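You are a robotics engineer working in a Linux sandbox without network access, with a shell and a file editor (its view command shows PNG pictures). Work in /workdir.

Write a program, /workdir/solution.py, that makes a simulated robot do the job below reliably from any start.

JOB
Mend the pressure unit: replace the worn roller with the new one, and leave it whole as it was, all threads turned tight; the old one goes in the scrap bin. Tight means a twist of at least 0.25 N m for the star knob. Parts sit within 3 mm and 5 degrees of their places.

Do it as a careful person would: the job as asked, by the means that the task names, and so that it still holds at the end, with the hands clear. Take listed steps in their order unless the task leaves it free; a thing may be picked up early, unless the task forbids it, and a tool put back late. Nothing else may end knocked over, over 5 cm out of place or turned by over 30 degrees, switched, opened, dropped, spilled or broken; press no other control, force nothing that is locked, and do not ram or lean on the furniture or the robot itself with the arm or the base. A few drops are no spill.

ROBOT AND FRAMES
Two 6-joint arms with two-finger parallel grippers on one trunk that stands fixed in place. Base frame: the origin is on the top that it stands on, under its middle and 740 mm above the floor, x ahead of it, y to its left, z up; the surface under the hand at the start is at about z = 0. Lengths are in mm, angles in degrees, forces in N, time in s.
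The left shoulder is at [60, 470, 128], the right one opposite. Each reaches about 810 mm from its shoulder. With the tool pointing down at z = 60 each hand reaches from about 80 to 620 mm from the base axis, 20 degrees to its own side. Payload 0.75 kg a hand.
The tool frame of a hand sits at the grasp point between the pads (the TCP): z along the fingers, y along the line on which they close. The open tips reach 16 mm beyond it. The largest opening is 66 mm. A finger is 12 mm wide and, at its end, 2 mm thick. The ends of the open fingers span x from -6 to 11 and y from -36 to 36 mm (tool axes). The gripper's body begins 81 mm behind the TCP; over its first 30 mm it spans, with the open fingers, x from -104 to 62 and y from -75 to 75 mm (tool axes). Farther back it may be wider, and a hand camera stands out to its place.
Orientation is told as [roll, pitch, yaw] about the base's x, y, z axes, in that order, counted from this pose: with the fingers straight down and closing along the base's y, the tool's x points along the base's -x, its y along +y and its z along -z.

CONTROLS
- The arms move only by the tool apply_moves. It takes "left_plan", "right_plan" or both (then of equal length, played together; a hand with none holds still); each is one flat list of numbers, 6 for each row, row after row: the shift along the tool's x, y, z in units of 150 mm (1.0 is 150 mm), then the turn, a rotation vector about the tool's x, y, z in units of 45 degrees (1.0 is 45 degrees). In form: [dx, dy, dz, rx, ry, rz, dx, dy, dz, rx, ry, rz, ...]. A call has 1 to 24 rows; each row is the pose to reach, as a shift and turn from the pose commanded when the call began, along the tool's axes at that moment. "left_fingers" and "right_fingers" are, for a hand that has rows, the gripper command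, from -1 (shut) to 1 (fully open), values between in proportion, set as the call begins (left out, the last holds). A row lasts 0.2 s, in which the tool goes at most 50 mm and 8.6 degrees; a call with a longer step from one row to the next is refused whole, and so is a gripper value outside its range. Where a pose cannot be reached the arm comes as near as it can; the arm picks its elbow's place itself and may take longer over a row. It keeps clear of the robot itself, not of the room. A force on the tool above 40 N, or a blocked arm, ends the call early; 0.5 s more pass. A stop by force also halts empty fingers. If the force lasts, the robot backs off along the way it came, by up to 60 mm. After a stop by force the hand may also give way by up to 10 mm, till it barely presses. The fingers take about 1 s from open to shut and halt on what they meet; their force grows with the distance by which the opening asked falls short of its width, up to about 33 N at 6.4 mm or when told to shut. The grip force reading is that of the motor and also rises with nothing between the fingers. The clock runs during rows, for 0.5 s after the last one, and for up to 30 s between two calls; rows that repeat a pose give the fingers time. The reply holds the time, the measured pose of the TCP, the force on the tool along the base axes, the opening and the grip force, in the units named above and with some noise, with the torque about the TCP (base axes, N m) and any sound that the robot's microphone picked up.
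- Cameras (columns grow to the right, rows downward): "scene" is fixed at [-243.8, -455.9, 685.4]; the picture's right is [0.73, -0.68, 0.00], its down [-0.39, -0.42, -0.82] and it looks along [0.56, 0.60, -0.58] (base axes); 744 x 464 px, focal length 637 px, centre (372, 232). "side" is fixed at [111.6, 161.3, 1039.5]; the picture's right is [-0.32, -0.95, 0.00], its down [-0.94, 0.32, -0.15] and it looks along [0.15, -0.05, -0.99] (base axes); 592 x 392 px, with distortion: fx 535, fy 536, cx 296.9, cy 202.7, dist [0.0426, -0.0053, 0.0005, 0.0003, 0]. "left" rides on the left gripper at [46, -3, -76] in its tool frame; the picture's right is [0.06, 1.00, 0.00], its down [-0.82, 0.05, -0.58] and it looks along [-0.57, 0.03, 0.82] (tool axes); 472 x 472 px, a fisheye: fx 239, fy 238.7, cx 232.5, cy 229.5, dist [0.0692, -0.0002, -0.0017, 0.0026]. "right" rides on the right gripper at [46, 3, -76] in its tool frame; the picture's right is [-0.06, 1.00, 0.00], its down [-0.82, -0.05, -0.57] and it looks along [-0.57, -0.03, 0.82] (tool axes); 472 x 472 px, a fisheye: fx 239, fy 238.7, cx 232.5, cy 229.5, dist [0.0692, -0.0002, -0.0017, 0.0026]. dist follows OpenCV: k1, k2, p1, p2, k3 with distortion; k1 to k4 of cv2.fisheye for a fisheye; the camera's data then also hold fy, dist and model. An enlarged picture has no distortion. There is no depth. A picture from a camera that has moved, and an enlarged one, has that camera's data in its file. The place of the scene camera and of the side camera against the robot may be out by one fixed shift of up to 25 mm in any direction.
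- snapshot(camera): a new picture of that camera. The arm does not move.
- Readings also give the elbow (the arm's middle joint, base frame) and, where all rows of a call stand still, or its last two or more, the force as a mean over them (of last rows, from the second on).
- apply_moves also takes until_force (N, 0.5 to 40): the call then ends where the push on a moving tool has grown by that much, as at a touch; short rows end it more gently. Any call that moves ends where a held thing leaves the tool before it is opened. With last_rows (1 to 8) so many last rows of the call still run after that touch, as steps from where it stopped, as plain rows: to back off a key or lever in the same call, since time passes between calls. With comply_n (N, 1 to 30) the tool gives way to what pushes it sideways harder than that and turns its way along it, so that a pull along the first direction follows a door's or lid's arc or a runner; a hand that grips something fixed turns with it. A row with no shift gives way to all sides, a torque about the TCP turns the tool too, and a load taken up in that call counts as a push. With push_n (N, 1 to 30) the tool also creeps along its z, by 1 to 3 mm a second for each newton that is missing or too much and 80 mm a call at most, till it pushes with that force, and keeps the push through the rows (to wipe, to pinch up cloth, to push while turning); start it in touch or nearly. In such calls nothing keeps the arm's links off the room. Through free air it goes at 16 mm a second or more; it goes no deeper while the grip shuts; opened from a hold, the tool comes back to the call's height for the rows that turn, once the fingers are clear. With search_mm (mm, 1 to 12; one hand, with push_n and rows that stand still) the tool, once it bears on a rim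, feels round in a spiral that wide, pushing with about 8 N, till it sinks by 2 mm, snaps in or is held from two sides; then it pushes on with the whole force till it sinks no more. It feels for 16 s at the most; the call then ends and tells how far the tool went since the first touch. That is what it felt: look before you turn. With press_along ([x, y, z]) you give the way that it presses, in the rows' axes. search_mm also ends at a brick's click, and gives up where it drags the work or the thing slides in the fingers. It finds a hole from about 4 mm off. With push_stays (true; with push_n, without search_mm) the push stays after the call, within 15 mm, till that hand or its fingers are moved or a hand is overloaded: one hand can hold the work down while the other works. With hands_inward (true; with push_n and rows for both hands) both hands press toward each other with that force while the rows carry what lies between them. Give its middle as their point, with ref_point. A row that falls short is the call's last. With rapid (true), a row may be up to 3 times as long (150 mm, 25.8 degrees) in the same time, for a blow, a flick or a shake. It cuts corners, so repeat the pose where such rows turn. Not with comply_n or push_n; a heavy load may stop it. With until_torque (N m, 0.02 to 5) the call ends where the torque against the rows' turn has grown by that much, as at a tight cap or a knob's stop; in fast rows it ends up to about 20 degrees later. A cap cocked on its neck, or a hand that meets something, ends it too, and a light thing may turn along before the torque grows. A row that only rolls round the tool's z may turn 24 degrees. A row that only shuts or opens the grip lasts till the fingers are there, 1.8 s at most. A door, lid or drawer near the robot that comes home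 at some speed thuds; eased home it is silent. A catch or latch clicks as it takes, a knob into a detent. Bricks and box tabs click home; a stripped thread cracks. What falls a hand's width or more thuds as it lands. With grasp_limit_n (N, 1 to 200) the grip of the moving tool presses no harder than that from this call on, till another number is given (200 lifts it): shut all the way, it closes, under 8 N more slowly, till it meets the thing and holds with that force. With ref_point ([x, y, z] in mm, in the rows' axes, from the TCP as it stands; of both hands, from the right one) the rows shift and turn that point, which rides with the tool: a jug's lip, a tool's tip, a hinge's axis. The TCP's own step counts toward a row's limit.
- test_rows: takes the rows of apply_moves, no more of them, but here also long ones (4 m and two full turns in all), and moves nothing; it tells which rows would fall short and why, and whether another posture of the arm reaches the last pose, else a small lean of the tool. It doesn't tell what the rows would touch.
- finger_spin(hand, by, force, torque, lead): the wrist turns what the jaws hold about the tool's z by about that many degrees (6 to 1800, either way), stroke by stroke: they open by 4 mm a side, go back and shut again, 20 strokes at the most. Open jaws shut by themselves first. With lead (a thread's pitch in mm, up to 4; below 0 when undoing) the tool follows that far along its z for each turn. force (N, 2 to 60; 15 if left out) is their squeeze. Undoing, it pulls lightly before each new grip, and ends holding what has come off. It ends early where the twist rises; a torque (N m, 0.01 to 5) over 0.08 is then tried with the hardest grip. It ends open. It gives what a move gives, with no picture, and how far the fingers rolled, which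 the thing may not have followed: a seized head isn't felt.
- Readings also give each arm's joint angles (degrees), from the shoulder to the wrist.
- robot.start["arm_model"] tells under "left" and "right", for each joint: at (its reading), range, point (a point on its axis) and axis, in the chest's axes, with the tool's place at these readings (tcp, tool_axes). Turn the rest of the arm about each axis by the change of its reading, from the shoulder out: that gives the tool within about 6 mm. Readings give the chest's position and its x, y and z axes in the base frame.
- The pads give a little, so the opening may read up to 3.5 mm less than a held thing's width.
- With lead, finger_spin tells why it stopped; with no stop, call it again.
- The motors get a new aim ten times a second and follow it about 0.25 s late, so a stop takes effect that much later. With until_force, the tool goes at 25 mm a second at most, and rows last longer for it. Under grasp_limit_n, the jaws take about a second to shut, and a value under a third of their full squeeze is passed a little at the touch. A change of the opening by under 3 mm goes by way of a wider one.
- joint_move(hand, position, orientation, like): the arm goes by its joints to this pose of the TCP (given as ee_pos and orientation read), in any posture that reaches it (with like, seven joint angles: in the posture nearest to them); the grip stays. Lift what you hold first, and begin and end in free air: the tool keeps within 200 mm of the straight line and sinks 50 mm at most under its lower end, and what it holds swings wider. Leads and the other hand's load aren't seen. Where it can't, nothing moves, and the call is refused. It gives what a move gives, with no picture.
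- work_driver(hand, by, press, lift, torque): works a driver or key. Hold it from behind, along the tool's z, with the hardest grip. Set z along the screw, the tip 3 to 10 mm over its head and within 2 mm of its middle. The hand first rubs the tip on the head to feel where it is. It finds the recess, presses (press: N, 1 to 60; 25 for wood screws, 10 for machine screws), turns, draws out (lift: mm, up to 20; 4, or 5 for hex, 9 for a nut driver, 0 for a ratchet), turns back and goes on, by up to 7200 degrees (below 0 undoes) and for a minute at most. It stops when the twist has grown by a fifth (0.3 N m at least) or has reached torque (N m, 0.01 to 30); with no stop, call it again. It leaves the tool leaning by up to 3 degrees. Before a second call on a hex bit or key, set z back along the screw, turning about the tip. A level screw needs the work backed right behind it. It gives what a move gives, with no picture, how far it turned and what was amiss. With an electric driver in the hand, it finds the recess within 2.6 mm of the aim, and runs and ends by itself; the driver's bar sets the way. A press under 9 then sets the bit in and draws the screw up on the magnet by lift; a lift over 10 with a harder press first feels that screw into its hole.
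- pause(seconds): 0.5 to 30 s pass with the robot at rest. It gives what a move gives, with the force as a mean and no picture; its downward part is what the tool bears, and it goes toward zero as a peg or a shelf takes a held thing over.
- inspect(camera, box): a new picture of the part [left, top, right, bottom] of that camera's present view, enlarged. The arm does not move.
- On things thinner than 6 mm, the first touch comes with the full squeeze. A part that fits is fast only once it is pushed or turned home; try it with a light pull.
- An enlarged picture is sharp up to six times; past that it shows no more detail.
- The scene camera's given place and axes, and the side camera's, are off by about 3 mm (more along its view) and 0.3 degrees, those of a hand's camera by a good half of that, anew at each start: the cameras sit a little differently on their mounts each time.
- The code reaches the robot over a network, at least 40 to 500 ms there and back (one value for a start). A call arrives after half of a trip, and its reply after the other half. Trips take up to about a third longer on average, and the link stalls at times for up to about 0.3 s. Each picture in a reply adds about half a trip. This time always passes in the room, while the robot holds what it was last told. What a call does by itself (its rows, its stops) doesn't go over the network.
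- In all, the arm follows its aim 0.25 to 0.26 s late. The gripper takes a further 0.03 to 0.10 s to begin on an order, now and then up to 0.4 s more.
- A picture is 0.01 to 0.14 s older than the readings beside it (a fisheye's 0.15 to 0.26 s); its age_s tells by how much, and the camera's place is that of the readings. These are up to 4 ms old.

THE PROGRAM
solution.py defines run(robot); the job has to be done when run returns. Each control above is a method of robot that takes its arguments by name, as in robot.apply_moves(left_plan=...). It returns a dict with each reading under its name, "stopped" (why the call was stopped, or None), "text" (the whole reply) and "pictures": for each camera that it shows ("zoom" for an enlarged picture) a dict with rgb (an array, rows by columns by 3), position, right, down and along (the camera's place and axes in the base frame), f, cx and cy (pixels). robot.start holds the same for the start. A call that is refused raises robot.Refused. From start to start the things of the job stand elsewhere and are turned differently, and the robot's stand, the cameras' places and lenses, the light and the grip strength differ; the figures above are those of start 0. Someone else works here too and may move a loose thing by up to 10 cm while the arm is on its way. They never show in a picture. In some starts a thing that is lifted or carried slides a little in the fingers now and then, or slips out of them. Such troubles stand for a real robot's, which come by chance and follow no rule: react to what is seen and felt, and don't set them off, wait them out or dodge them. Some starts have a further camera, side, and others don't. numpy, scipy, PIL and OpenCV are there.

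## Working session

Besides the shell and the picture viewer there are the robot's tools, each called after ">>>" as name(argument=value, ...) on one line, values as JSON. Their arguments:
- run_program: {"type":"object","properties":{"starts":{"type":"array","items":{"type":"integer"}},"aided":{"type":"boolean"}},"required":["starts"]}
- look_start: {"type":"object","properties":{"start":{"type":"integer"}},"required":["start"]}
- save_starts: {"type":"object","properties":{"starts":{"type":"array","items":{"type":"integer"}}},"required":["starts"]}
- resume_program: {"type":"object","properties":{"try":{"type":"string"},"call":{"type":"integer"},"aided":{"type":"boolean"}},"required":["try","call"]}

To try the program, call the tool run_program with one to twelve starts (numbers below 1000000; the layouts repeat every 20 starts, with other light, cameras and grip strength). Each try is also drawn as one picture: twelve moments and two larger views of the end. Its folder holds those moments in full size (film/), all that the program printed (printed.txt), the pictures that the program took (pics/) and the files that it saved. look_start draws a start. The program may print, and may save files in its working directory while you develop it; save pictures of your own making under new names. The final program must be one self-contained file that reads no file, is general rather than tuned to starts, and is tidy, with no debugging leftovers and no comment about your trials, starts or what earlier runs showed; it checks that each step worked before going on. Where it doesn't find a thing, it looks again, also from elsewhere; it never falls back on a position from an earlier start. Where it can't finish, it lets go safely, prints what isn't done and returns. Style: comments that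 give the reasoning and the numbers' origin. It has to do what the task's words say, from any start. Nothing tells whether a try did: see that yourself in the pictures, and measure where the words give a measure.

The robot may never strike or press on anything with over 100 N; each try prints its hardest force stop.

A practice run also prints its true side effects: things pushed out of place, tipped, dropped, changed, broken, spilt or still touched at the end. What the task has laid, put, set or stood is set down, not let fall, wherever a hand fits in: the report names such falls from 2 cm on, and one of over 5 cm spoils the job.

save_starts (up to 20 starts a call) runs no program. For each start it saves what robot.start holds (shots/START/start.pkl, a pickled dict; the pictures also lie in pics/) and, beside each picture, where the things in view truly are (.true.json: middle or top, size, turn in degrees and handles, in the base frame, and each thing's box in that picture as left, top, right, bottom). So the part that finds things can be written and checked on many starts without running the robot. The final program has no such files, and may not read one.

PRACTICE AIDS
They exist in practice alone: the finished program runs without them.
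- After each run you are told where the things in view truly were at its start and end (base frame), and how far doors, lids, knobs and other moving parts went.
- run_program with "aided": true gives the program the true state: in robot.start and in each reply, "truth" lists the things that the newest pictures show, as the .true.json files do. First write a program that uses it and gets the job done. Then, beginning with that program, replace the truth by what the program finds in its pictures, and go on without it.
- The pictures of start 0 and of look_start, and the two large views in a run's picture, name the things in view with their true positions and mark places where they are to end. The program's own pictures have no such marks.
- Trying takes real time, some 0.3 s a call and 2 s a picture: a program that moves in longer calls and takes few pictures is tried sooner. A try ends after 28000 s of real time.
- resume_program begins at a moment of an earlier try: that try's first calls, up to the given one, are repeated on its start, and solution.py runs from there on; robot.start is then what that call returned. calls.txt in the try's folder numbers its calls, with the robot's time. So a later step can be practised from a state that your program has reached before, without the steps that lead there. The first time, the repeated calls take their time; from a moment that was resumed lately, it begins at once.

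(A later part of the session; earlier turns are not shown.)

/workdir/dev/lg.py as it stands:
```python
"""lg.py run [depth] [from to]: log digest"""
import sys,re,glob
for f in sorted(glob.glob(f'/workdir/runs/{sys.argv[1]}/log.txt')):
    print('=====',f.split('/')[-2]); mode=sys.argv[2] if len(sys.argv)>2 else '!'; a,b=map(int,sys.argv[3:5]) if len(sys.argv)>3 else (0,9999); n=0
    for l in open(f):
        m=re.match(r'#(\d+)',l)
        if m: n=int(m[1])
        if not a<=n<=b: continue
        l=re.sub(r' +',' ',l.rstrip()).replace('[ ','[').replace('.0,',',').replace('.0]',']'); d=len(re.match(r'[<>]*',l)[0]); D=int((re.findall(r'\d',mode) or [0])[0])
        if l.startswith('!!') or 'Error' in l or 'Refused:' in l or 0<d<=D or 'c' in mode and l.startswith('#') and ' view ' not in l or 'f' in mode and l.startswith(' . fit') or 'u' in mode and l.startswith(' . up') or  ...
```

View /workdir/view/a.png

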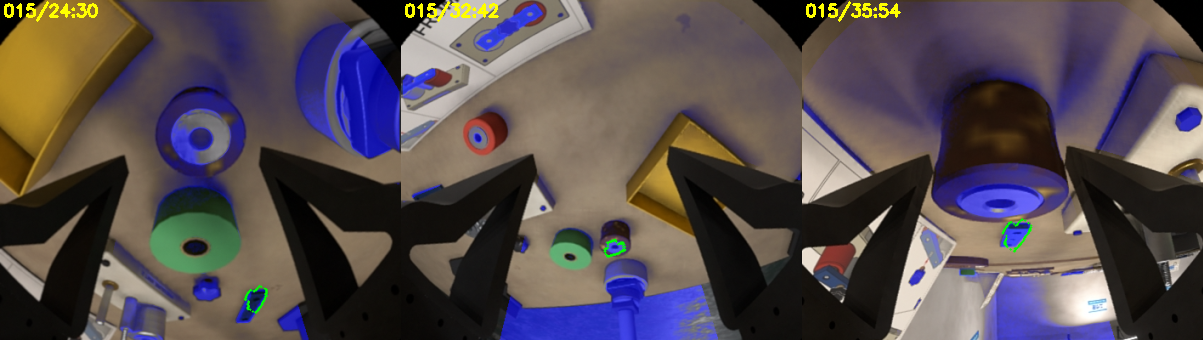

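>>> run_program(starts=[23,24,26,35,7,8,9,11,13,14,17,19], aided=true)

```text
start 23: the program ran to its end; ended at 788 s after 438 calls; force stops 0; side effects: none; picture: runs/018_start23/film.png
truly, at the start (base frame, mm): steel roller middle [330.0, 195.0, 51.0], turned -90.0 degrees; new roller middle [292.0, -31.0, 23.0], turned 95.0 degrees; bridge plate middle [330.0, 150.0, 79.0], turned -90.0 degrees; star knob middle [330.0, 150.0, 96.0], turned -90.0 degrees; worn roller middle [330.0, 105.0, 51.0], turned -90.0 degrees; scrap bin top [394.0, -154.0, 4.0], turned -91.0 degrees; pressure unit base middle [330.0, 150.0, 46.0], turned -90.0 degrees; label roll middle [180.0, 70.0, 20.0], turned -90.0 degrees; scrap bin middle [394.0, -154.0, 25.0], turned -91.0 degrees; leaflet middle [618.0, 13.0, 133.0], turned -93.0 degrees
truly, at the end (base frame, mm): steel roller middle [330.0, 195.0, 51.0], turned -90.0 degrees; new roller middle [330.0, 105.0, 51.0], turned -128.0 degrees; bridge plate middle [330.0, 150.0, 79.0], turned -90.0 degrees; star knob middle [330.0, 150.0, 96.0], turned 29.0 degrees; worn roller middle [396.0, -156.0, 27.0], turned -167.0 degrees; scrap bin top [394.0, -154.0, 4.0], turned -91.0 degrees; pressure unit base middle [330.0, 150.0, 46.0], turned -90.0 degrees; scrap bin middle [394.0, -154.0, 25.0], turned -91.0 degrees; label roll middle [180.0, 70.0, 20.0], turned -90.0 degrees
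The unit is mended, and the worn roller is in the scrap bin.
calls 438 t 787.6 cpu 16

start 24: the program ran to its end; ended at 662 s after 436 calls; force stops 0; side effects: none; picture: runs/018_start24/film.png
truly, at the start (base frame, mm): steel roller middle [330.0, 195.0, 51.0], turned -90.0 degrees; new roller middle [436.0, -53.0, 23.0], turned 129.0 degrees; bridge plate middle [330.0, 150.0, 79.0], turned -90.0 degrees; star knob middle [330.0, 150.0, 96.0], turned -90.0 degrees; worn roller middle [330.0, 105.0, 51.0], turned -90.0 degrees; scrap bin top [222.0, -140.0, 4.0], turned -76.0 degrees; scrap bin middle [222.0, -140.0, 25.0], turned -76.0 degrees; pressure unit base middle [330.0, 150.0, 46.0], turned -90.0 degrees; label roll middle [180.0, 70.0, 20.0], turned -90.0 degrees; leaflet middle [603.0, 83.0, 133.0], turned -90.0 degrees
truly, at the end (base frame, mm): steel roller middle [330.0, 195.0, 51.0], turned -90.0 degrees; new roller middle [330.0, 105.0, 51.0], turned 84.0 degrees; bridge plate middle [330.0, 150.0, 79.0], turned -90.0 degrees; star knob middle [330.0, 150.0, 96.0], turned 26.0 degrees; worn roller middle [224.0, -141.0, 27.0], turned -119.0 degrees; scrap bin top [222.0, -140.0, 4.0], turned -76.0 degrees; pressure unit base middle [330.0, 150.0, 46.0], turned -90.0 degrees; scrap bin middle [222.0, -140.0, 25.0], turned -76.0 degrees; label roll middle [180.0, 70.0, 20.0], turned -90.0 degrees
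The unit is mended, and the worn roller is in the scrap bin.
calls 436 t 662.2 cpu 17

start 26: the program ran to its end; ended at 670 s after 439 calls; force stops 0; side effects: none; picture: runs/018_start26/film.png
truly, at the start (base frame, mm): steel roller middle [280.0, 145.0, 51.0], turned -90.0 degrees; new roller middle [333.0, -56.0, 23.0], turned 66.0 degrees; bridge plate middle [280.0, 100.0, 79.0], turned -90.0 degrees; star knob middle [280.0, 100.0, 96.0], turned -90.0 degrees; worn roller middle [280.0, 55.0, 51.0], turned -90.0 degrees; scrap bin top [164.0, -189.0, 4.0], turned -96.0 degrees; pressure unit base middle [280.0, 100.0, 46.0], turned -90.0 degrees; scrap bin middle [164.0, -189.0, 25.0], turned -96.0 degrees; leaflet middle [584.0, 180.0, 133.0], turned -96.0 degrees; label roll middle [130.0, 20.0, 20.0], turned -90.0 degrees
truly, at the end (base frame, mm): steel roller middle [280.0, 145.0, 51.0], turned -90.0 degrees; new roller middle [280.0, 55.0, 51.0], turned -151.0 degrees; bridge plate middle [280.0, 100.0, 79.0], turned -90.0 degrees; star knob middle [280.0, 100.0, 96.0], turned 30.0 degrees; worn roller middle [167.0, -194.0, 27.0], turned -96.0 degrees; scrap bin top [164.0, -189.0, 4.0], turned -96.0 degrees; scrap bin middle [164.0, -189.0, 25.0], turned -96.0 degrees; pressure unit base middle [280.0, 100.0, 46.0], turned -90.0 degrees; leaflet middle [584.0, 180.0, 133.0], turned -96.0 degrees; label roll middle [130.0, 20.0, 20.0], turned -90.0 degrees; glue slug middle [630.0, -380.0, 25.0], turned -90.0 degrees
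The unit is mended, and the worn roller is in the scrap bin.
calls 439 t 669.6 cpu 18

start 35: the program ran to its end; ended at 647 s after 442 calls; force stops 0; side effects: none; picture: runs/018_start35/film.png
truly, at the start (base frame, mm): steel roller middle [280.0, 145.0, 51.0], turned -90.0 degrees; new roller middle [190.0, -79.0, 23.0], turned -12.0 degrees; bridge plate middle [280.0, 100.0, 79.0], turned -90.0 degrees; star knob middle [280.0, 100.0, 96.0], turned -90.0 degrees; worn roller middle [280.0, 55.0, 51.0], turned -90.0 degrees; scrap bin top [347.0, -128.0, 4.0], turned -62.0 degrees; scrap bin middle [347.0, -128.0, 25.0], turned -62.0 degrees; pressure unit base middle [280.0, 100.0, 46.0], turned -90.0 degrees; leaflet middle [581.0, 109.0, 133.0], turned -91.0 degrees; label roll middle [130.0, 20.0, 20.0], turned -90.0 degrees
truly, at the end (base frame, mm): steel roller middle [280.0, 145.0, 51.0], turned -90.0 degrees; new roller middle [280.0, 55.0, 51.0], turned 162.0 degrees; bridge plate middle [280.0, 100.0, 79.0], turned -90.0 degrees; star knob middle [280.0, 100.0, 96.0], turned 32.0 degrees; worn roller middle [351.0, -130.0, 27.0], turned -21.0 degrees; scrap bin top [347.0, -128.0, 4.0], turned -62.0 degrees; scrap bin middle [347.0, -128.0, 25.0], turned -62.0 degrees; pressure unit base middle [280.0, 100.0, 46.0], turned -90.0 degrees; label roll middle [130.0, 20.0, 20.0], turned -90.0 degrees; leaflet middle [581.0, 109.0, 133.0], turned -91.0 degrees; glue slug middle [630.0, -380.0, 25.0], turned -90.0 degrees
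Trying again: the new roller has moved.
The unit is mended, and the worn roller is in the scrap bin.
calls 442 t 647.1 cpu 18

start 7: the program ran to its end; ended at 779 s after 449 calls; force stops 0; side effects: none; picture: runs/018_start7/film.png
truly, at the start (base frame, mm): steel roller middle [330.0, 195.0, 51.0], turned -90.0 degrees; new roller middle [326.0, -28.0, 23.0], turned 75.0 degrees; bridge plate middle [330.0, 150.0, 79.0], turned -90.0 degrees; star knob middle [330.0, 150.0, 96.0], turned -90.0 degrees; worn roller middle [330.0, 105.0, 51.0], turned -90.0 degrees; scrap bin top [391.0, -169.0, 4.0], turned -92.0 degrees; pressure unit base middle [330.0, 150.0, 46.0], turned -90.0 degrees; scrap bin middle [391.0, -169.0, 25.0], turned -92.0 degrees; label roll middle [180.0, 70.0, 20.0], turned -90.0 degrees; leaflet middle [623.0, 107.0, 133.0], turned -98.0 degrees
truly, at the end (base frame, mm): steel roller middle [330.0, 195.0, 51.0], turned -90.0 degrees; new roller middle [330.0, 105.0, 51.0], turned -118.0 degrees; bridge plate middle [330.0, 150.0, 79.0], turned -90.0 degrees; star knob middle [330.0, 150.0, 96.0], turned 14.0 degrees; worn roller middle [395.0, -172.0, 27.0], turned -97.0 degrees; scrap bin top [391.0, -169.0, 4.0], turned -92.0 degrees; pressure unit base middle [330.0, 150.0, 46.0], turned -90.0 degrees; scrap bin middle [391.0, -169.0, 25.0], turned -92.0 degrees; label roll middle [180.0, 70.0, 20.0], turned -90.0 degrees
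The unit is mended, and the worn roller is in the scrap bin.
calls 449 t 778.6 cpu 16

start 8: the program ran to its end; ended at 676 s after 441 calls; force stops 0; side effects: none; picture: runs/018_start8/film.png
truly, at the start (base frame, mm): steel roller middle [280.0, 145.0, 51.0], turned -90.0 degrees; new roller middle [332.0, -65.0, 23.0], turned -98.0 degrees; bridge plate middle [280.0, 100.0, 79.0], turned -90.0 degrees; star knob middle [280.0, 100.0, 96.0], turned -90.0 degrees; worn roller middle [280.0, 55.0, 51.0], turned -90.0 degrees; scrap bin top [353.0, -259.0, 4.0], turned -92.0 degrees; scrap bin middle [353.0, -259.0, 25.0], turned -92.0 degrees; pressure unit base middle [280.0, 100.0, 46.0], turned -90.0 degrees; leaflet middle [556.0, 58.0, 133.0], turned -81.0 degrees; label roll middle [130.0, 20.0, 20.0], turned -90.0 degrees; glue slug middle [630.0, -380.0, 25.0], turned -90.0 degrees
truly, at the end (base frame, mm): steel roller middle [280.0, 145.0, 51.0], turned -90.0 degrees; new roller middle [280.0, 55.0, 51.0], turned 173.0 degrees; bridge plate middle [280.0, 100.0, 79.0], turned -90.0 degrees; star knob middle [280.0, 100.0, 96.0], turned -31.0 degrees; worn roller middle [359.0, -259.0, 27.0], turned -100.0 degrees; scrap bin top [353.0, -259.0, 4.0], turned -92.0 degrees; scrap bin middle [353.0, -259.0, 25.0], turned -92.0 degrees; pressure unit base middle [280.0, 100.0, 46.0], turned -90.0 degrees; label roll middle [130.0, 20.0, 20.0], turned -90.0 degrees; glue slug middle [630.0, -380.0, 25.0], turned -90.0 degrees; leaflet middle [556.0, 58.0, 133.0], turned -81.0 degrees
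The unit is mended, and the worn roller is in the scrap bin.
calls 441 t 675.8 cpu 17

start 9: the program ran to its end; ended at 704 s after 474 calls; force stops 0; side effects: none; picture: runs/018_start9/film.png
truly, at the start (base frame, mm): steel roller middle [330.0, 195.0, 51.0], turned -90.0 degrees; new roller middle [338.0, -33.0, 23.0], turned 38.0 degrees; bridge plate middle [330.0, 150.0, 79.0], turned -90.0 degrees; star knob middle [330.0, 150.0, 96.0], turned -90.0 degrees; worn roller middle [330.0, 105.0, 51.0], turned -90.0 degrees; scrap bin top [321.0, -193.0, 4.0], turned -100.0 degrees; pressure unit base middle [330.0, 150.0, 46.0], turned -90.0 degrees; label roll middle [180.0, 70.0, 20.0], turned -90.0 degrees; scrap bin middle [321.0, -193.0, 25.0], turned -100.0 degrees; leaflet middle [547.0, 36.0, 133.0], turned -90.0 degrees
truly, at the end (base frame, mm): steel roller middle [330.0, 195.0, 51.0], turned -90.0 degrees; new roller middle [330.0, 105.0, 51.0], turned 122.0 degrees; bridge plate middle [330.0, 150.0, 79.0], turned -90.0 degrees; star knob middle [330.0, 150.0, 96.0], turned 26.0 degrees; worn roller middle [324.0, -194.0, 27.0], turned -175.0 degrees; scrap bin top [321.0, -193.0, 4.0], turned -100.0 degrees; scrap bin middle [321.0, -193.0, 25.0], turned -100.0 degrees; pressure unit base middle [330.0, 150.0, 46.0], turned -90.0 degrees; label roll middle [180.0, 70.0, 20.0], turned -90.0 degrees; leaflet middle [547.0, 36.0, 133.0], turned -90.0 degrees
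The unit is mended, and the worn roller is in the scrap bin.
calls 474 t 703.9 cpu 18

start 11: the program ran to its end; ended at 641 s after 451 calls; force stops 0; side effects: none; picture: runs/018_start11/film.png
truly, at the start (base frame, mm): steel roller middle [330.0, 195.0, 51.0], turned -90.0 degrees; new roller middle [331.0, -5.0, 23.0], turned -144.0 degrees; bridge plate middle [330.0, 150.0, 79.0], turned -90.0 degrees; star knob middle [330.0, 150.0, 96.0], turned -90.0 degrees; worn roller middle [330.0, 105.0, 51.0], turned -90.0 degrees; scrap bin top [438.0, -196.0, 4.0], turned -112.0 degrees; pressure unit base middle [330.0, 150.0, 46.0], turned -90.0 degrees; leaflet middle [521.0, 139.0, 133.0], turned -81.0 degrees; label roll middle [180.0, 70.0, 20.0], turned -90.0 degrees; scrap bin middle [438.0, -196.0, 25.0], turned -112.0 degrees
truly, at the end (base frame, mm): steel roller middle [330.0, 195.0, 51.0], turned -90.0 degrees; new roller middle [330.0, 105.0, 51.0], turned 164.0 degrees; bridge plate middle [330.0, 150.0, 79.0], turned -90.0 degrees; star knob middle [330.0, 150.0, 96.0], turned 89.0 degrees; worn roller middle [437.0, -208.0, 27.0], turned -120.0 degrees; scrap bin top [438.0, -197.0, 4.0], turned -112.0 degrees; pressure unit base middle [330.0, 150.0, 46.0], turned -90.0 degrees; scrap bin middle [438.0, -197.0, 25.0], turned -112.0 degrees; leaflet middle [521.0, 139.0, 133.0], turned -81.0 degrees; label roll middle [180.0, 70.0, 20.0], turned -90.0 degrees
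The unit is mended, and the worn roller is in the scrap bin.
calls 451 t 641.4 cpu 16

start 13: the program ran to its end; ended at 637 s after 420 calls; force stops 0; side effects: none; picture: runs/018_start13/film.png
truly, at the start (base frame, mm): steel roller middle [330.0, 195.0, 51.0], turned -90.0 degrees; new roller middle [334.0, -5.0, 23.0], turned -161.0 degrees; bridge plate middle [330.0, 150.0, 79.0], turned -90.0 degrees; star knob middle [330.0, 150.0, 96.0], turned -90.0 degrees; worn roller middle [330.0, 105.0, 51.0], turned -90.0 degrees; scrap bin top [243.0, -182.0, 4.0], turned -89.0 degrees; pressure unit base middle [330.0, 150.0, 46.0], turned -90.0 degrees; scrap bin middle [243.0, -182.0, 25.0], turned -89.0 degrees; label roll middle [180.0, 70.0, 20.0], turned -90.0 degrees; leaflet middle [631.0, 72.0, 133.0], turned -84.0 degrees
truly, at the end (base frame, mm): steel roller middle [330.0, 195.0, 51.0], turned -90.0 degrees; new roller middle [330.0, 105.0, 51.0], turned -149.0 degrees; bridge plate middle [330.0, 150.0, 79.0], turned -90.0 degrees; star knob middle [330.0, 150.0, 96.0], turned 87.0 degrees; worn roller middle [244.0, -181.0, 27.0], turned -101.0 degrees; scrap bin top [243.0, -182.0, 4.0], turned -89.0 degrees; scrap bin middle [243.0, -182.0, 25.0], turned -89.0 degrees; pressure unit base middle [330.0, 150.0, 46.0], turned -90.0 degrees; label roll middle [180.0, 70.0, 20.0], turned -90.0 degrees
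Trying again: stopped in row 5 (left hand): the held thing left the tool; the commanded pose is now the measured one.
The unit is mended, and the worn roller is in the scrap bin.
calls 420 t 637.1 cpu 16

start 14: the program ran to its end; ended at 703 s after 428 calls; force stops 0; side effects: none; picture: runs/018_start14/film.png
truly, at the start (base frame, mm): steel roller middle [330.0, 195.0, 51.0], turned -90.0 degrees; new roller middle [409.0, -29.0, 23.0], turned 169.0 degrees; bridge plate middle [330.0, 150.0, 79.0], turned -90.0 degrees; star knob middle [330.0, 150.0, 96.0], turned -90.0 degrees; worn roller middle [330.0, 105.0, 51.0], turned -90.0 degrees; scrap bin top [346.0, -211.0, 4.0], turned -91.0 degrees; scrap bin middle [346.0, -211.0, 25.0], turned -91.0 degrees; pressure unit base middle [330.0, 150.0, 46.0], turned -90.0 degrees; label roll middle [180.0, 70.0, 20.0], turned -90.0 degrees; leaflet middle [552.0, 263.0, 133.0], turned -94.0 degrees
truly, at the end (base frame, mm): steel roller middle [329.0, 196.0, 51.0], turned -90.0 degrees; new roller middle [329.0, 106.0, 51.0], turned -54.0 degrees; bridge plate middle [329.0, 151.0, 79.0], turned -90.0 degrees; star knob middle [329.0, 151.0, 96.0], turned 88.0 degrees; worn roller middle [348.0, -211.0, 27.0], turned -161.0 degrees; scrap bin top [346.0, -210.0, 4.0], turned -91.0 degrees; scrap bin middle [346.0, -210.0, 25.0], turned -91.0 degrees; pressure unit base middle [329.0, 151.0, 46.0], turned -90.0 degrees; leaflet middle [552.0, 263.0, 133.0], turned -94.0 degrees; label roll middle [180.0, 70.0, 20.0], turned -90.0 degrees
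The unit is mended, and the worn roller is in the scrap bin.
calls 428 t 703.0 cpu 15

start 17: the program ran to its end; ended at 737 s after 435 calls; force stops 0; side effects: none; picture: runs/018_start17/film.png
truly, at the start (base frame, mm): steel roller middle [280.0, 145.0, 51.0], turned -90.0 degrees; new roller middle [397.0, -9.0, 23.0], turned -132.0 degrees; bridge plate middle [280.0, 100.0, 79.0], turned -90.0 degrees; star knob middle [280.0, 100.0, 96.0], turned -90.0 degrees; worn roller middle [280.0, 55.0, 51.0], turned -90.0 degrees; scrap bin top [214.0, -190.0, 4.0], turned -84.0 degrees; pressure unit base middle [280.0, 100.0, 46.0], turned -90.0 degrees; scrap bin middle [214.0, -190.0, 25.0], turned -84.0 degrees; leaflet middle [559.0, 99.0, 133.0], turned -90.0 degrees; label roll middle [130.0, 20.0, 20.0], turned -90.0 degrees
truly, at the end (base frame, mm): steel roller middle [280.0, 145.0, 51.0], turned -90.0 degrees; new roller middle [280.0, 55.0, 51.0], turned 52.0 degrees; bridge plate middle [280.0, 100.0, 79.0], turned -90.0 degrees; star knob middle [280.0, 100.0, 96.0], turned 13.0 degrees; worn roller middle [220.0, -189.0, 27.0], turned 162.0 degrees; scrap bin top [215.0, -188.0, 4.0], turned -84.0 degrees; scrap bin middle [215.0, -188.0, 25.0], turned -84.0 degrees; pressure unit base middle [280.0, 100.0, 46.0], turned -90.0 degrees; leaflet middle [559.0, 99.0, 133.0], turned -90.0 degrees; label roll middle [130.0, 20.0, 20.0], turned -90.0 degrees; glue slug middle [630.0, -380.0, 25.0], turned -90.0 degrees
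The unit is mended, and the worn roller is in the scrap bin.
calls 435 t 737.0 cpu 16

start 19: the program ran to its end; ended at 570 s after 322 calls; force stops 0; side effects: none; picture: runs/018_start19/film.png
truly, at the start (base frame, mm): steel roller middle [330.0, 195.0, 51.0], turned -90.0 degrees; new roller middle [219.0, -49.0, 23.0], turned 146.0 degrees; bridge plate middle [330.0, 150.0, 79.0], turned -90.0 degrees; star knob middle [330.0, 150.0, 96.0], turned -90.0 degrees; worn roller middle [330.0, 105.0, 51.0], turned -90.0 degrees; scrap bin top [366.0, -204.0, 4.0], turned -115.0 degrees; pressure unit base middle [330.0, 150.0, 46.0], turned -90.0 degrees; scrap bin middle [366.0, -204.0, 25.0], turned -115.0 degrees; leaflet middle [530.0, 211.0, 133.0], turned -82.0 degrees; label roll middle [180.0, 70.0, 20.0], turned -90.0 degrees
truly, at the end (base frame, mm): steel roller middle [330.0, 195.0, 51.0], turned -90.0 degrees; new roller middle [219.0, -49.0, 23.0], turned 146.0 degrees; bridge plate middle [314.0, 358.0, 5.0], turned -99.0 degrees; star knob middle [223.0, 174.0, 13.0], turned -98.0 degrees; worn roller middle [368.0, -227.0, 27.0], turned -97.0 degrees; scrap bin top [365.0, -209.0, 4.0], turned -115.0 degrees; scrap bin middle [365.0, -209.0, 25.0], turned -115.0 degrees; pressure unit base middle [330.0, 150.0, 46.0], turned -90.0 degrees; leaflet middle [530.0, 211.0, 133.0], turned -82.0 degrees; label roll middle [180.0, 70.0, 20.0], turned -90.0 degrees
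Trying again: the worn roller has moved.
Trying again: the worn roller is gone.
Trying again: the worn roller is gone.
Trying again: the new roller has moved.
Trying again: the new roller has moved.
Trying again: the new roller has moved.
Trying again: the new roller has moved.
Trying again: the new roller has moved.
Trying again: the new roller has moved.
Trying again: the new roller has moved.
Trying again: the new roller has moved.
Stopped, as it went wrong eight times. Not done: fitting the new roller, fitting the bridge plate, fitting and tightening the star knob.
calls 322 t 569.5 cpu 33
```

```bash
cd /workdir; python3 dev/lg.py '018_start19' 3tf 150 330 | cut -c1-200 | grep -v '^<' | head -120
```

```text
===== 018_start19
 . fit v 26 worn roller 0.97 [-0.0 0.1 -0.1 -0.2 0.0 -0] [150.0 -15.2 42.9] z[-0.0 0.4 57.3] yaw -100.0 in hand [2.3 0.4 5.1] true ([146, -18, 43], -98, 0)
 TRUTH worn roller [146, -18, 29] -98.0 1
 TRUTH worn roller [146, -18, 25] -98.0 1
 TRUTH worn roller [146, -19, 24] -98.0 1
 TRUTH worn roller [146, -19, 23] -98.0 0
>>> find scrap bin #160 t270.3
 TRUTH glue slug [700, -440, 25] -90.0 0
 TRUTH glue slug [680, -330, 25] -90.0 0
 TRUTH glue slug [700, -440, 25] -90.0 0
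 . fit v 27 scrap bin 0.82 [-9.5 -4.0 -7.8 -1.3 0.1 -1.3] [371.0 -234.5 20.3] z[-0.7 1.6 57.3] yaw 67.4 in hand [30.4 3.3 190.8] true ([366, -204, 25], -115, 0)
>>> fetch right worn roller 30 #164 t278.5
 . fit v 28 worn roller 0.79 [11.8 -22.2 0.0 -1.1 -0.9 1] [162.2 -37.5 22.7] z[-1.1 1.3 57.3] yaw -99.0 in hand [8.0 -24.7 67.5] true ([146, -19, 23], -98, 0)
!! 167 take Retry('the worn roller has moved', <<run_path>.Part object at 0x7f027d7ff750>)
>> recover #167 t284.1
>>> let_go right #167 t284.1
>>> find_again worn roller #171 t288.9
 . fit v 29 worn roller 0.92 [4.2 -11.0 -0.1 0.1 -0.0 2.1] [166.4 -48.6 22.4] z[-0.0 -0.1 57.3] yaw -97.0 in hand [34.6 10.1 187.3] true ([146, -19, 23], -98, 0)
>> scrap_roller #173 t291.6
>>> take_off worn roller right #173 t291.6
>>> find scrap bin #173 t291.6
 TRUTH glue slug [680, -330, 25] -90.0 0
 TRUTH glue slug [700, -440, 25] -90.0 0
 TRUTH glue slug [680, -330, 25] -90.0 0
 TRUTH glue slug [700, -440, 25] -90.0 0
 . fit v 30 scrap bin 0.91 [-0.1 0.5 -1.0 -1.1 0.3 -0] [370.8 -234.0 19.3] z[-0.4 2.7 57.2] yaw 67.3 in hand [20.1 -0.7 191.3] true ([366, -204, 25], -115, 0)
>>> fetch right worn roller 30 #175 t295.0
 . fit v 31 worn roller 0.77 [-8.7 8.6 0.0 -0.7 -0.8 0.4] [157.7 -39.9 22.4] z[-0.8 0.7 57.3] yaw -96.5 in hand [7.2 11.1 65.5] true ([146, -19, 23], -98, 0)
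 . fit v 32 worn roller 0.55 [-1.6 3.9 -1.0 -0.2 -0.5 7.6] [156.1 -36.0 21.4] z[-1.4 0.7 57.3] yaw -88.9 in hand [3.7 3.4 11.6] true ([146, -19, 23], -98, 0)
 . fit v 32 worn roller 0.52 [0.7 0.3 -1.3 -0.1 -0.4 -4.8] [156.0 -35.7 21.2] z[-0.4 0.1 57.3] yaw -4.8 in hand [3.7 3.7 11.8] true ([146, -19, 23], -98, 0)
 . fit v 32 worn roller 0.34 [3.4 4.4 -1.2 0.0 0.0 3.7] [155.3 -29.4 26.8] z[56.2 -11.2 -0] yaw 78.7 in hand [1.8 9.7 6.2] true ([146, -19, 23], -98, 0)
 . fit v 32 worn roller 0.32 [0.1 -1.5 -2.3 -0.1 -0.2 12.5] [153.0 -34.4 25.7] z[54.6 -17.2 0.2] yaw 72.5 in hand [5.9 6.1 7.2] true ([146, -19, 23], -98, 0)
 . fit v 32 worn roller 0.32 [-3.9 1.5 -1.9 0.2 -0.1 -5] [150.3 -38.4 26.1] z[32.8 47.0 0.2] yaw 145.0 in hand [10.0 3.5 6.9] true ([146, -19, 23], -98, 0)
!! 180 take Retry('the worn roller is gone', <<run_path>.Part object at 0x7f027d7ff750>)
>> recover #180 t302.7
>>> let_go right #180 t302.7
 TRUTH worn roller [146, -19, 23] -97.0 0
>>> find_again worn roller #184 t308.1
 . fit v 33 worn roller 0.89 [8.2 -9.3 -0.2 0.1 0.0 3.7] [165.9 -49.2 22.3] z[0.0 -0.1 57.3] yaw -92.9 in hand [33.1 10.9 187.2] true ([146, -19, 23], -97, 0)
>> scrap_roller #187 t312.3
>>> take_off worn roller right #187 t312.3
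>>> find scrap bin #187 t312.3
 TRUTH glue slug [680, -330, 25] -90.0 0
 TRUTH glue slug [700, -440, 25] -90.0 0
 TRUTH glue slug [680, -330, 25] -90.0 0
 TRUTH glue slug [700, -440, 25] -90.0 0
 . fit v 34 scrap bin 0.88 [0.1 -0.2 0.3 -0.4 0.2 0.1] [370.9 -234.3 19.6] z[-0.2 3.1 57.2] yaw 67.4 in hand [19.9 1.7 189.5] true ([366, -204, 25], -115, 0)
>>> fetch right worn roller 30 #189 t315.8
 . fit v 35 worn roller 0.80 [-8.1 9.0 0.1 -0.7 -0.7 2] [157.8 -40.2 22.4] z[-0.7 0.6 57.3] yaw -95.8 in hand [6.3 11.2 66.8] true ([146, -19, 23], -97, 0)
 . fit v 36 worn roller 0.53 [-2.3 3.8 -0.8 0.1 -0.3 8.4] [155.5 -36.4 21.5] z[-1.1 0.3 57.3] yaw -87.4 in hand [3.3 3.6 9.9] true ([146, -19, 23], -97, 0)
 . fit v 36 worn roller 0.54 [0.4 1.1 -1.0 0.2 -0.5 11.6] [155.5 -36.3 21.5] z[-0.5 -0.2 57.3] yaw 11.6 in hand [3.3 3.7 10] true ([146, -19, 23], -97, 0)
 . fit v 36 worn roller 0.43 [3.2 5.5 -0.8 0.0 0.1 0.2] [154.8 -29.6 27.2] z[55.4 -14.6 -0.1] yaw 75.2 in hand [1.1 10.0 4.2] true ([146, -19, 23], -97, 0)
 . fit v 36 worn roller 0.28 [-1.7 1.8 -3.2 0.3 -0.2 -0.5] [152.5 -39.6 24.8] z[29.0 49.4 0.3] yaw 149.5 in hand [7.4 2.0 6.6] true ([146, -19, 23], -97, 0)
 . fit v 36 worn roller 0.31 [0.9 3.1 -3.8 -0.0 -0.1 3.5] [152.5 -33.7 24.2] z[57.2 3.5 0.1] yaw 93.5 in hand [5.0 7.3 7.2] true ([146, -19, 23], -97, 0)
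!! 194 take Retry('the worn roller is gone', <<run_path>.Part object at 0x7f027d7ff750>)
>> recover #194 t323.5
>>> let_go right #194 t323.5
 TRUTH worn roller [146, -20, 23] -97.0 0
>>> find_again worn roller #198 t329.1
 . fit v 37 worn roller 0.86 [8.0 -9.9 -0.2 0.1 -0.0 3.1] [165.9 -50.2 22.3] z[0.0 -0.1 57.3] yaw -92.7 in hand [33.1 11.8 186.5] true ([146, -20, 23], -97, 0)
>> scrap_roller #201 t333.3
>>> take_off worn roller right #201 t333.3
>>> find scrap bin #201 t333.3
 TRUTH glue slug [680, -330, 25] -90.0 0
 TRUTH glue slug [700, -440, 25] -90.0 0
 TRUTH glue slug [680, -330, 25] -90.0 0
 TRUTH glue slug [700, -440, 25] -90.0 0
 . fit v 38 scrap bin 0.89 [-0.1 0.3 0.2 -0.2 0.0 -0] [370.9 -233.9 19.8] z[-0.2 3.3 57.2] yaw 67.4 in hand [20.7 1.3 189.4] true ([366, -204, 25], -115, 0)
>>> fetch right worn roller 30 #203 t336.8
 . fit v 39 worn roller 0.78 [-8.5 9.3 -0.1 -0.7 -0.6 -0.3] [157.3 -40.9 22.1] z[-0.6 0.7 57.3] yaw -98.0 in hand [7.1 11.9 65.3] true ([146, -20, 23], -97, 0)
 . fit v 40 worn roller 0.63 [-1.0 4.6 -1.8 -0.2 -0.8 -11.3] [156.4 -36.3 20.3] z[-1.3 1.0 57.3] yaw -109.3 in hand [2.1 3.5 12.1] true ([146, -20, 23], -97, 0)
 TRUTH worn roller [145, -22, 47] -97.0 1
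 . fit v 41 worn roller 0.77 [2.6 0.4 -2.3 -0.8 -1.6 0.1] [158.2 -37.2 42.4] z[-2.7 2.9 57.2] yaw -99.4 in hand [1.3 -0.5 8] true ([145, -22, 47], -97, 1)
 . fit v 41 worn roller 0.57 [1.5 0.4 -0.9 -3.1 7.9 -0.4] [156.4 -37.5 43.3] z[-11.7 -1.9 56.1] yaw -98.7 in hand [3.1 -0.2 7.1] true ([145, -22, 47], -97, 1)
 . fit v 41 worn roller 0.77 [4.5 0.7 -3.3 3.4 -10.1 1.1] [160.8 -36.6 41.6] z[7.4 5.9 56.5] yaw -98.6 in hand [-1.3 -0.8 8.9] true ([145, -22, 47], -97, 1)
 . fit v 41 worn roller 0.80 [3.0 0.6 4.5 -1.4 -0.8 0.2] [158.5 -37.0 42.1] z[-1.9 3.5 57.2] yaw -99.2 in hand [0.9 -0.4 8.3] true ([145, -22, 47], -97, 1)
 . fit v 41 worn roller 0.45 [2.6 1.1 5.0 -1.6 4.0 -0.2] [157.5 -36.7 42.2] z[-15.6 -3.4 55] yaw -98.2 in hand [1.8 0.2 8.2] true ([145, -22, 47], -97, 1)
 . fit v 41 worn roller 0.75 [4.2 0.7 3.7 3.2 -11.2 1.1] [160.5 -36.6 41.6] z[6.3 6.0 56.6] yaw -98.8 in hand [-1.1 -0.6 8.9] true ([145, -22, 47], -97, 1)
 . fit v 41 worn roller 0.80 [3.0 0.7 11.4 -1.7 -0.6 0.2] [158.6 -36.9 42] z[-1.7 3.8 57.1] yaw -99.2 in hand [0.8 -0.3 8.4] true ([145, -22, 47], -97, 1)
 . fit v 41 worn roller 0.12 [6.1 2.4 -1.0 0.1 -0.3 -0.3] [161.0 -35.4 29.3] z[-19.6 -5.0 53.6] yaw -97.9 in hand [-1.9 0.8 21.1] true ([145, -22, 47], -97, 1)
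 . fit v 41 worn roller 0.82 [4.3 0.8 10.6 2.7 -11.5 1.1] [160.6 -36.5 41.4] z[6.0 6.5 56.6] yaw -98.9 in hand [-1.2 -0.6 9] true ([145, -22, 47], -97, 1)
 TRUTH worn roller [145, -23, 95] -96.0 1
 TRUTH worn roller [402, -213, 165] -97.0 11
 TRUTH glue slug [680, -330, 25] -90.0 0
 TRUTH glue slug [700, -440, 25] -90.0 0
 TRUTH glue slug [680, -330, 25] -90.0 0
 TRUTH glue slug [700, -440, 25] -90.0 0
 . fit v 42 worn roller 0.94 [-1.2 -0.1 0.0 1.0 -4.8 0.7] [407.5 -221.8 159.7] z[-4.5 -0.7 57.1] yaw -99.0 in hand [-0.1 -0.2 8.8] true ([402, -213, 165], -97, 11)
 . fit v 42 scrap bin 0.81 [1.4 2.6 -1.7 0.3 -0.1 -0] [372.2 -231.4 18.1] z[-0.3 3.0 57.2] yaw 67.4 in hand [55.2 -0.3 144.2] true ([366, -204, 25], -115, 0)
>>> set_down right [369.7 -234.0 26.5] #215 t355.6
 TRUTH worn roller [363, -226, 92] -98.0 10
 TRUTH glue slug [680, -330, 25] -90.0 0
 TRUTH glue slug [700, -440, 25] -90.0 0
 TRUTH worn roller [365, -226, 51] -98.0 11
 TRUTH glue slug [680, -330, 25] -90.0 0
 TRUTH glue slug [700, -440, 25] -90.0 0
 TRUTH glue slug [680, -330, 25] -90.0 0
 TRUTH glue slug [700, -440, 25] -90.0 0
 . fit v 43 worn roller 0.76 [-0.9 -0.1 0.4 0.4 -2.9 0.2] [368.1 -234.9 46.4] z[-7.7 -1.3 56.8] yaw -98.8 in hand [0.7 -0.0 8.3] true ([365, -226, 51], -98, 11)
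 . fit v 43 worn roller 0.56 [-2.9 -0.9 0.2 -0.9 3.1 0.4] [366.0 -235.8 47.4] z[-20.0 -6.6 53.3] yaw -97.8 in hand [2.8 -0.1 7.1] true ([365, -226, 51], -98, 11)
 . fit v 43 worn roller 0.45 [2.1 0.5 1.5 3.4 -10.3 0.1] [370.8 -234.4 46.5] z[3.7 2.6 57.1] yaw -98.5 in hand [-2.0 -0.5 8.7] true ([365, -226, 51], -98, 11)
 . fit v 43 worn roller 0.76 [-1.0 -0.2 7.4 0.7 -3.3 0.2] [368.0 -234.9 46.5] z[-8.1 -1.6 56.7] yaw -98.8 in hand [0.8 -0.0 8.3] true ([365, -226, 51], -98, 11)
 . fit v 43 worn roller 0.38 [-1.4 -0.8 6.2 -0.3 1.1 0.2] [367.5 -235.6 46.4] z[-21.9 -7.2 52.5] yaw -97.6 in hand [1.5 -0.5 8.3] true ([365, -226, 51], -98, 11)
 . fit v 43 worn roller 0.38 [2.3 0.7 8.1 3.5 -10.4 0.5] [371.0 -234.2 46.1] z[3.6 2.6 57.1] yaw -98.1 in hand [-2.2 -0.4 9.1] true ([365, -226, 51], -98, 11)
 . fit v 43 worn roller 0.31 [1.6 0.9 2.2 2.3 -5.3 0.1] [370.5 -233.9 34.2] z[-10.0 -3.1 56.3] yaw -98.7 in hand [-0.2 -0.2 20.8] true ([365, -226, 51], -98, 11)
 . fit v 43 worn roller 0.09 [3.0 0.7 -0.4 0.1 -0.5 0.3] [371.9 -234.1 32.8] z[-23.3 -7.6 51.8] yaw -97.3 in hand [-1.1 -0.9 22.4] true ([365, -226, 51], -98, 11)
 . fit v 43 worn roller 0.07 [-1.9 -0.7 -2.6 -0.9 2.3 0.1] [366.8 -235.5 28.4] z[16.0 6.8 54.6] yaw -97.3 in hand [4.7 -0.6 26] true ([365, -226, 51], -98, 11)
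 TRUTH worn roller [367, -226, 37] -99.0 8
 TRUTH glue slug [680, -330, 25] -90.0 0
 TRUTH glue slug [700, -440, 25] -90.0 0
 TRUTH worn roller [367, -226, 35] -99.0 8
 TRUTH glue slug [680, -330, 25] -90.0 0
 TRUTH glue slug [700, -440, 25] -90.0 0
 TRUTH worn roller [367, -226, 32] -99.0 8
 TRUTH glue slug [680, -330, 25] -90.0 0
 TRUTH glue slug [700, -440, 25] -90.0 0
 TRUTH worn roller [367, -226, 31] -99.0 8
 TRUTH glue slug [680, -330, 25] -90.0 0
 TRUTH glue slug [700, -440, 25] -90.0 0
 TRUTH worn roller [367, -225, 30] -99.0 8
```

```bash
cd /workdir && python3 dev/lg.py '018_start19' 2uf 0 30 | cut -c1-190 | grep -v '^<' | head -24; python3 dev/vf.py 018_start19:1,2,3,4,28,32,41,47
```

```text
===== 018_start19
> attempt g #0 t0.0
>> survey_table #0 t0.0
 . update v 0 True x-xxx- [0.3 -4.0 0.1 2.0 -0.1 -0.8] unit [330.7 153.8 -89.5] in unit [0.7 13.7 212]
 . update v 1 True xxxxxx [0.1 0.4 0.3 0.2 -0.5 0] unit [331.9 154.2 -91.6] in unit [20.1 -4.2 210.3]
 . update v 2 True xx-xxx [0.1 0.3 0.3 -0.2 0.1 -0] unit [332.0 154.0 -91.6] in unit [-18.7 11.6 209.4]
 . fit v 5 scrap bin 0.70 [-4.7 -4.4 3.1 -0.2 -0.8 -6.3] [380.4 -230.5 28.1] z[-0.8 0.2 57.3] yaw 68.7 in hand [116.5 -82.6 173.5] true ([366, -204, 25], -115, 0)
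 . fit v 5 scrap bin 0.70 [-4.3 -3.1 3.1 -0.3 -0.8 8.7] [380.4 -230.6 28.1] z[-0.8 0.2 57.3] yaw 68.7 in hand [116.6 -82.6 173.5] true ([366, -204, 25], -115, 0)
 . fit v 5 scrap bin 0.50 [3.8 -10.2 0.2 -0.4 0.1 -6.1] [389.9 -242.8 25.2] z[0.1 0.4 57.3] yaw 158.9 in hand [119.9 -97.8 176.1] true ([366, -204, 25], -115, 0)
 . fit v 6 new roller 0.81 [0.3 -0.2 -0.4 -0.4 0.5 12.7] [226.7 -86.6 22.1] z[0.4 0.4 57.3] yaw 12.7 in hand [107.2 124.7 180.2] true ([219, -49, 23], 146, 0)
 . fit v 6 new roller 0.59 [-1.8 -0.8 0.1 -0.1 -0.2 0.2] [226.7 -89.7 28.1] z[40.7 -40.4 0.2] yaw 45.2 in hand [109.0 122.7 174] true ([219, -49, 23], 146, 0)
 . fit v 6 new roller 0.45 [-0.8 -0.4 0.3 -0.2 -0.2 11.2] [227.5 -89.6 28.3] z[37.7 -43.1 0.3] yaw 41.2 in hand [108.3 122.1 173.9] true ([219, -49, 23], 146, 0)
 . fit v 6 new roller 0.52 [-0.7 -1.2 0.1 -0.1 -0.2 -9.5] [227.6 -89.5 28.1] z[44.2 -36.4 0.2] yaw 50.5 in hand [108.2 122.1 174.1] true ([219, -49, 23], 146, 0)
> attempt g #19 t35.9
>> take_off_knob #19 t35.9
 . update v 7 True -xxxxx [0.3 -0.1 -0.6 -0.3 -0.1 0] unit [332.6 153.7 -91.5] in unit [1.4 0.7 155.6]
 . fit v 7 star knob 0.96 [-0.1 0.2 -0.6 0.1 0.0 0.3] [332.4 153.9 95.9] z[0.0 -0.1 57.3] yaw -91.2 in hand [-1.9 1.1 59.7] true ([330, 150, 96], -90, 0)
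 . fit v 7 star knob 0.96 [-0.1 0.2 -0.6 0.2 0.1 -19.7] [332.4 153.9 95.9] z[0.1 -0.2 57.3] yaw -91.2 in hand [-1.9 1.1 59.7] true ([330, 150, 96], -90, 0)
 . fit v 7 star knob 0.95 [-0.1 0.2 -0.7 0.1 -0.2 20] [332.5 153.9 95.8] z[-0.1 -0.1 57.3] yaw -31.5 in hand [-1.9 1.1 59.7] true ([330, 150, 96], -90, 0)
 . fit v 8 star knob 0.78 [-0.4 -0.2 0.0 0.0 -0.0 -0.1] [332.1 153.7 95.9] z[-0.0 -0.0 57.3] yaw -31.4 in hand [-1.1 -0.2 45.3] true ([330, 150, 96], -90, 0)
```

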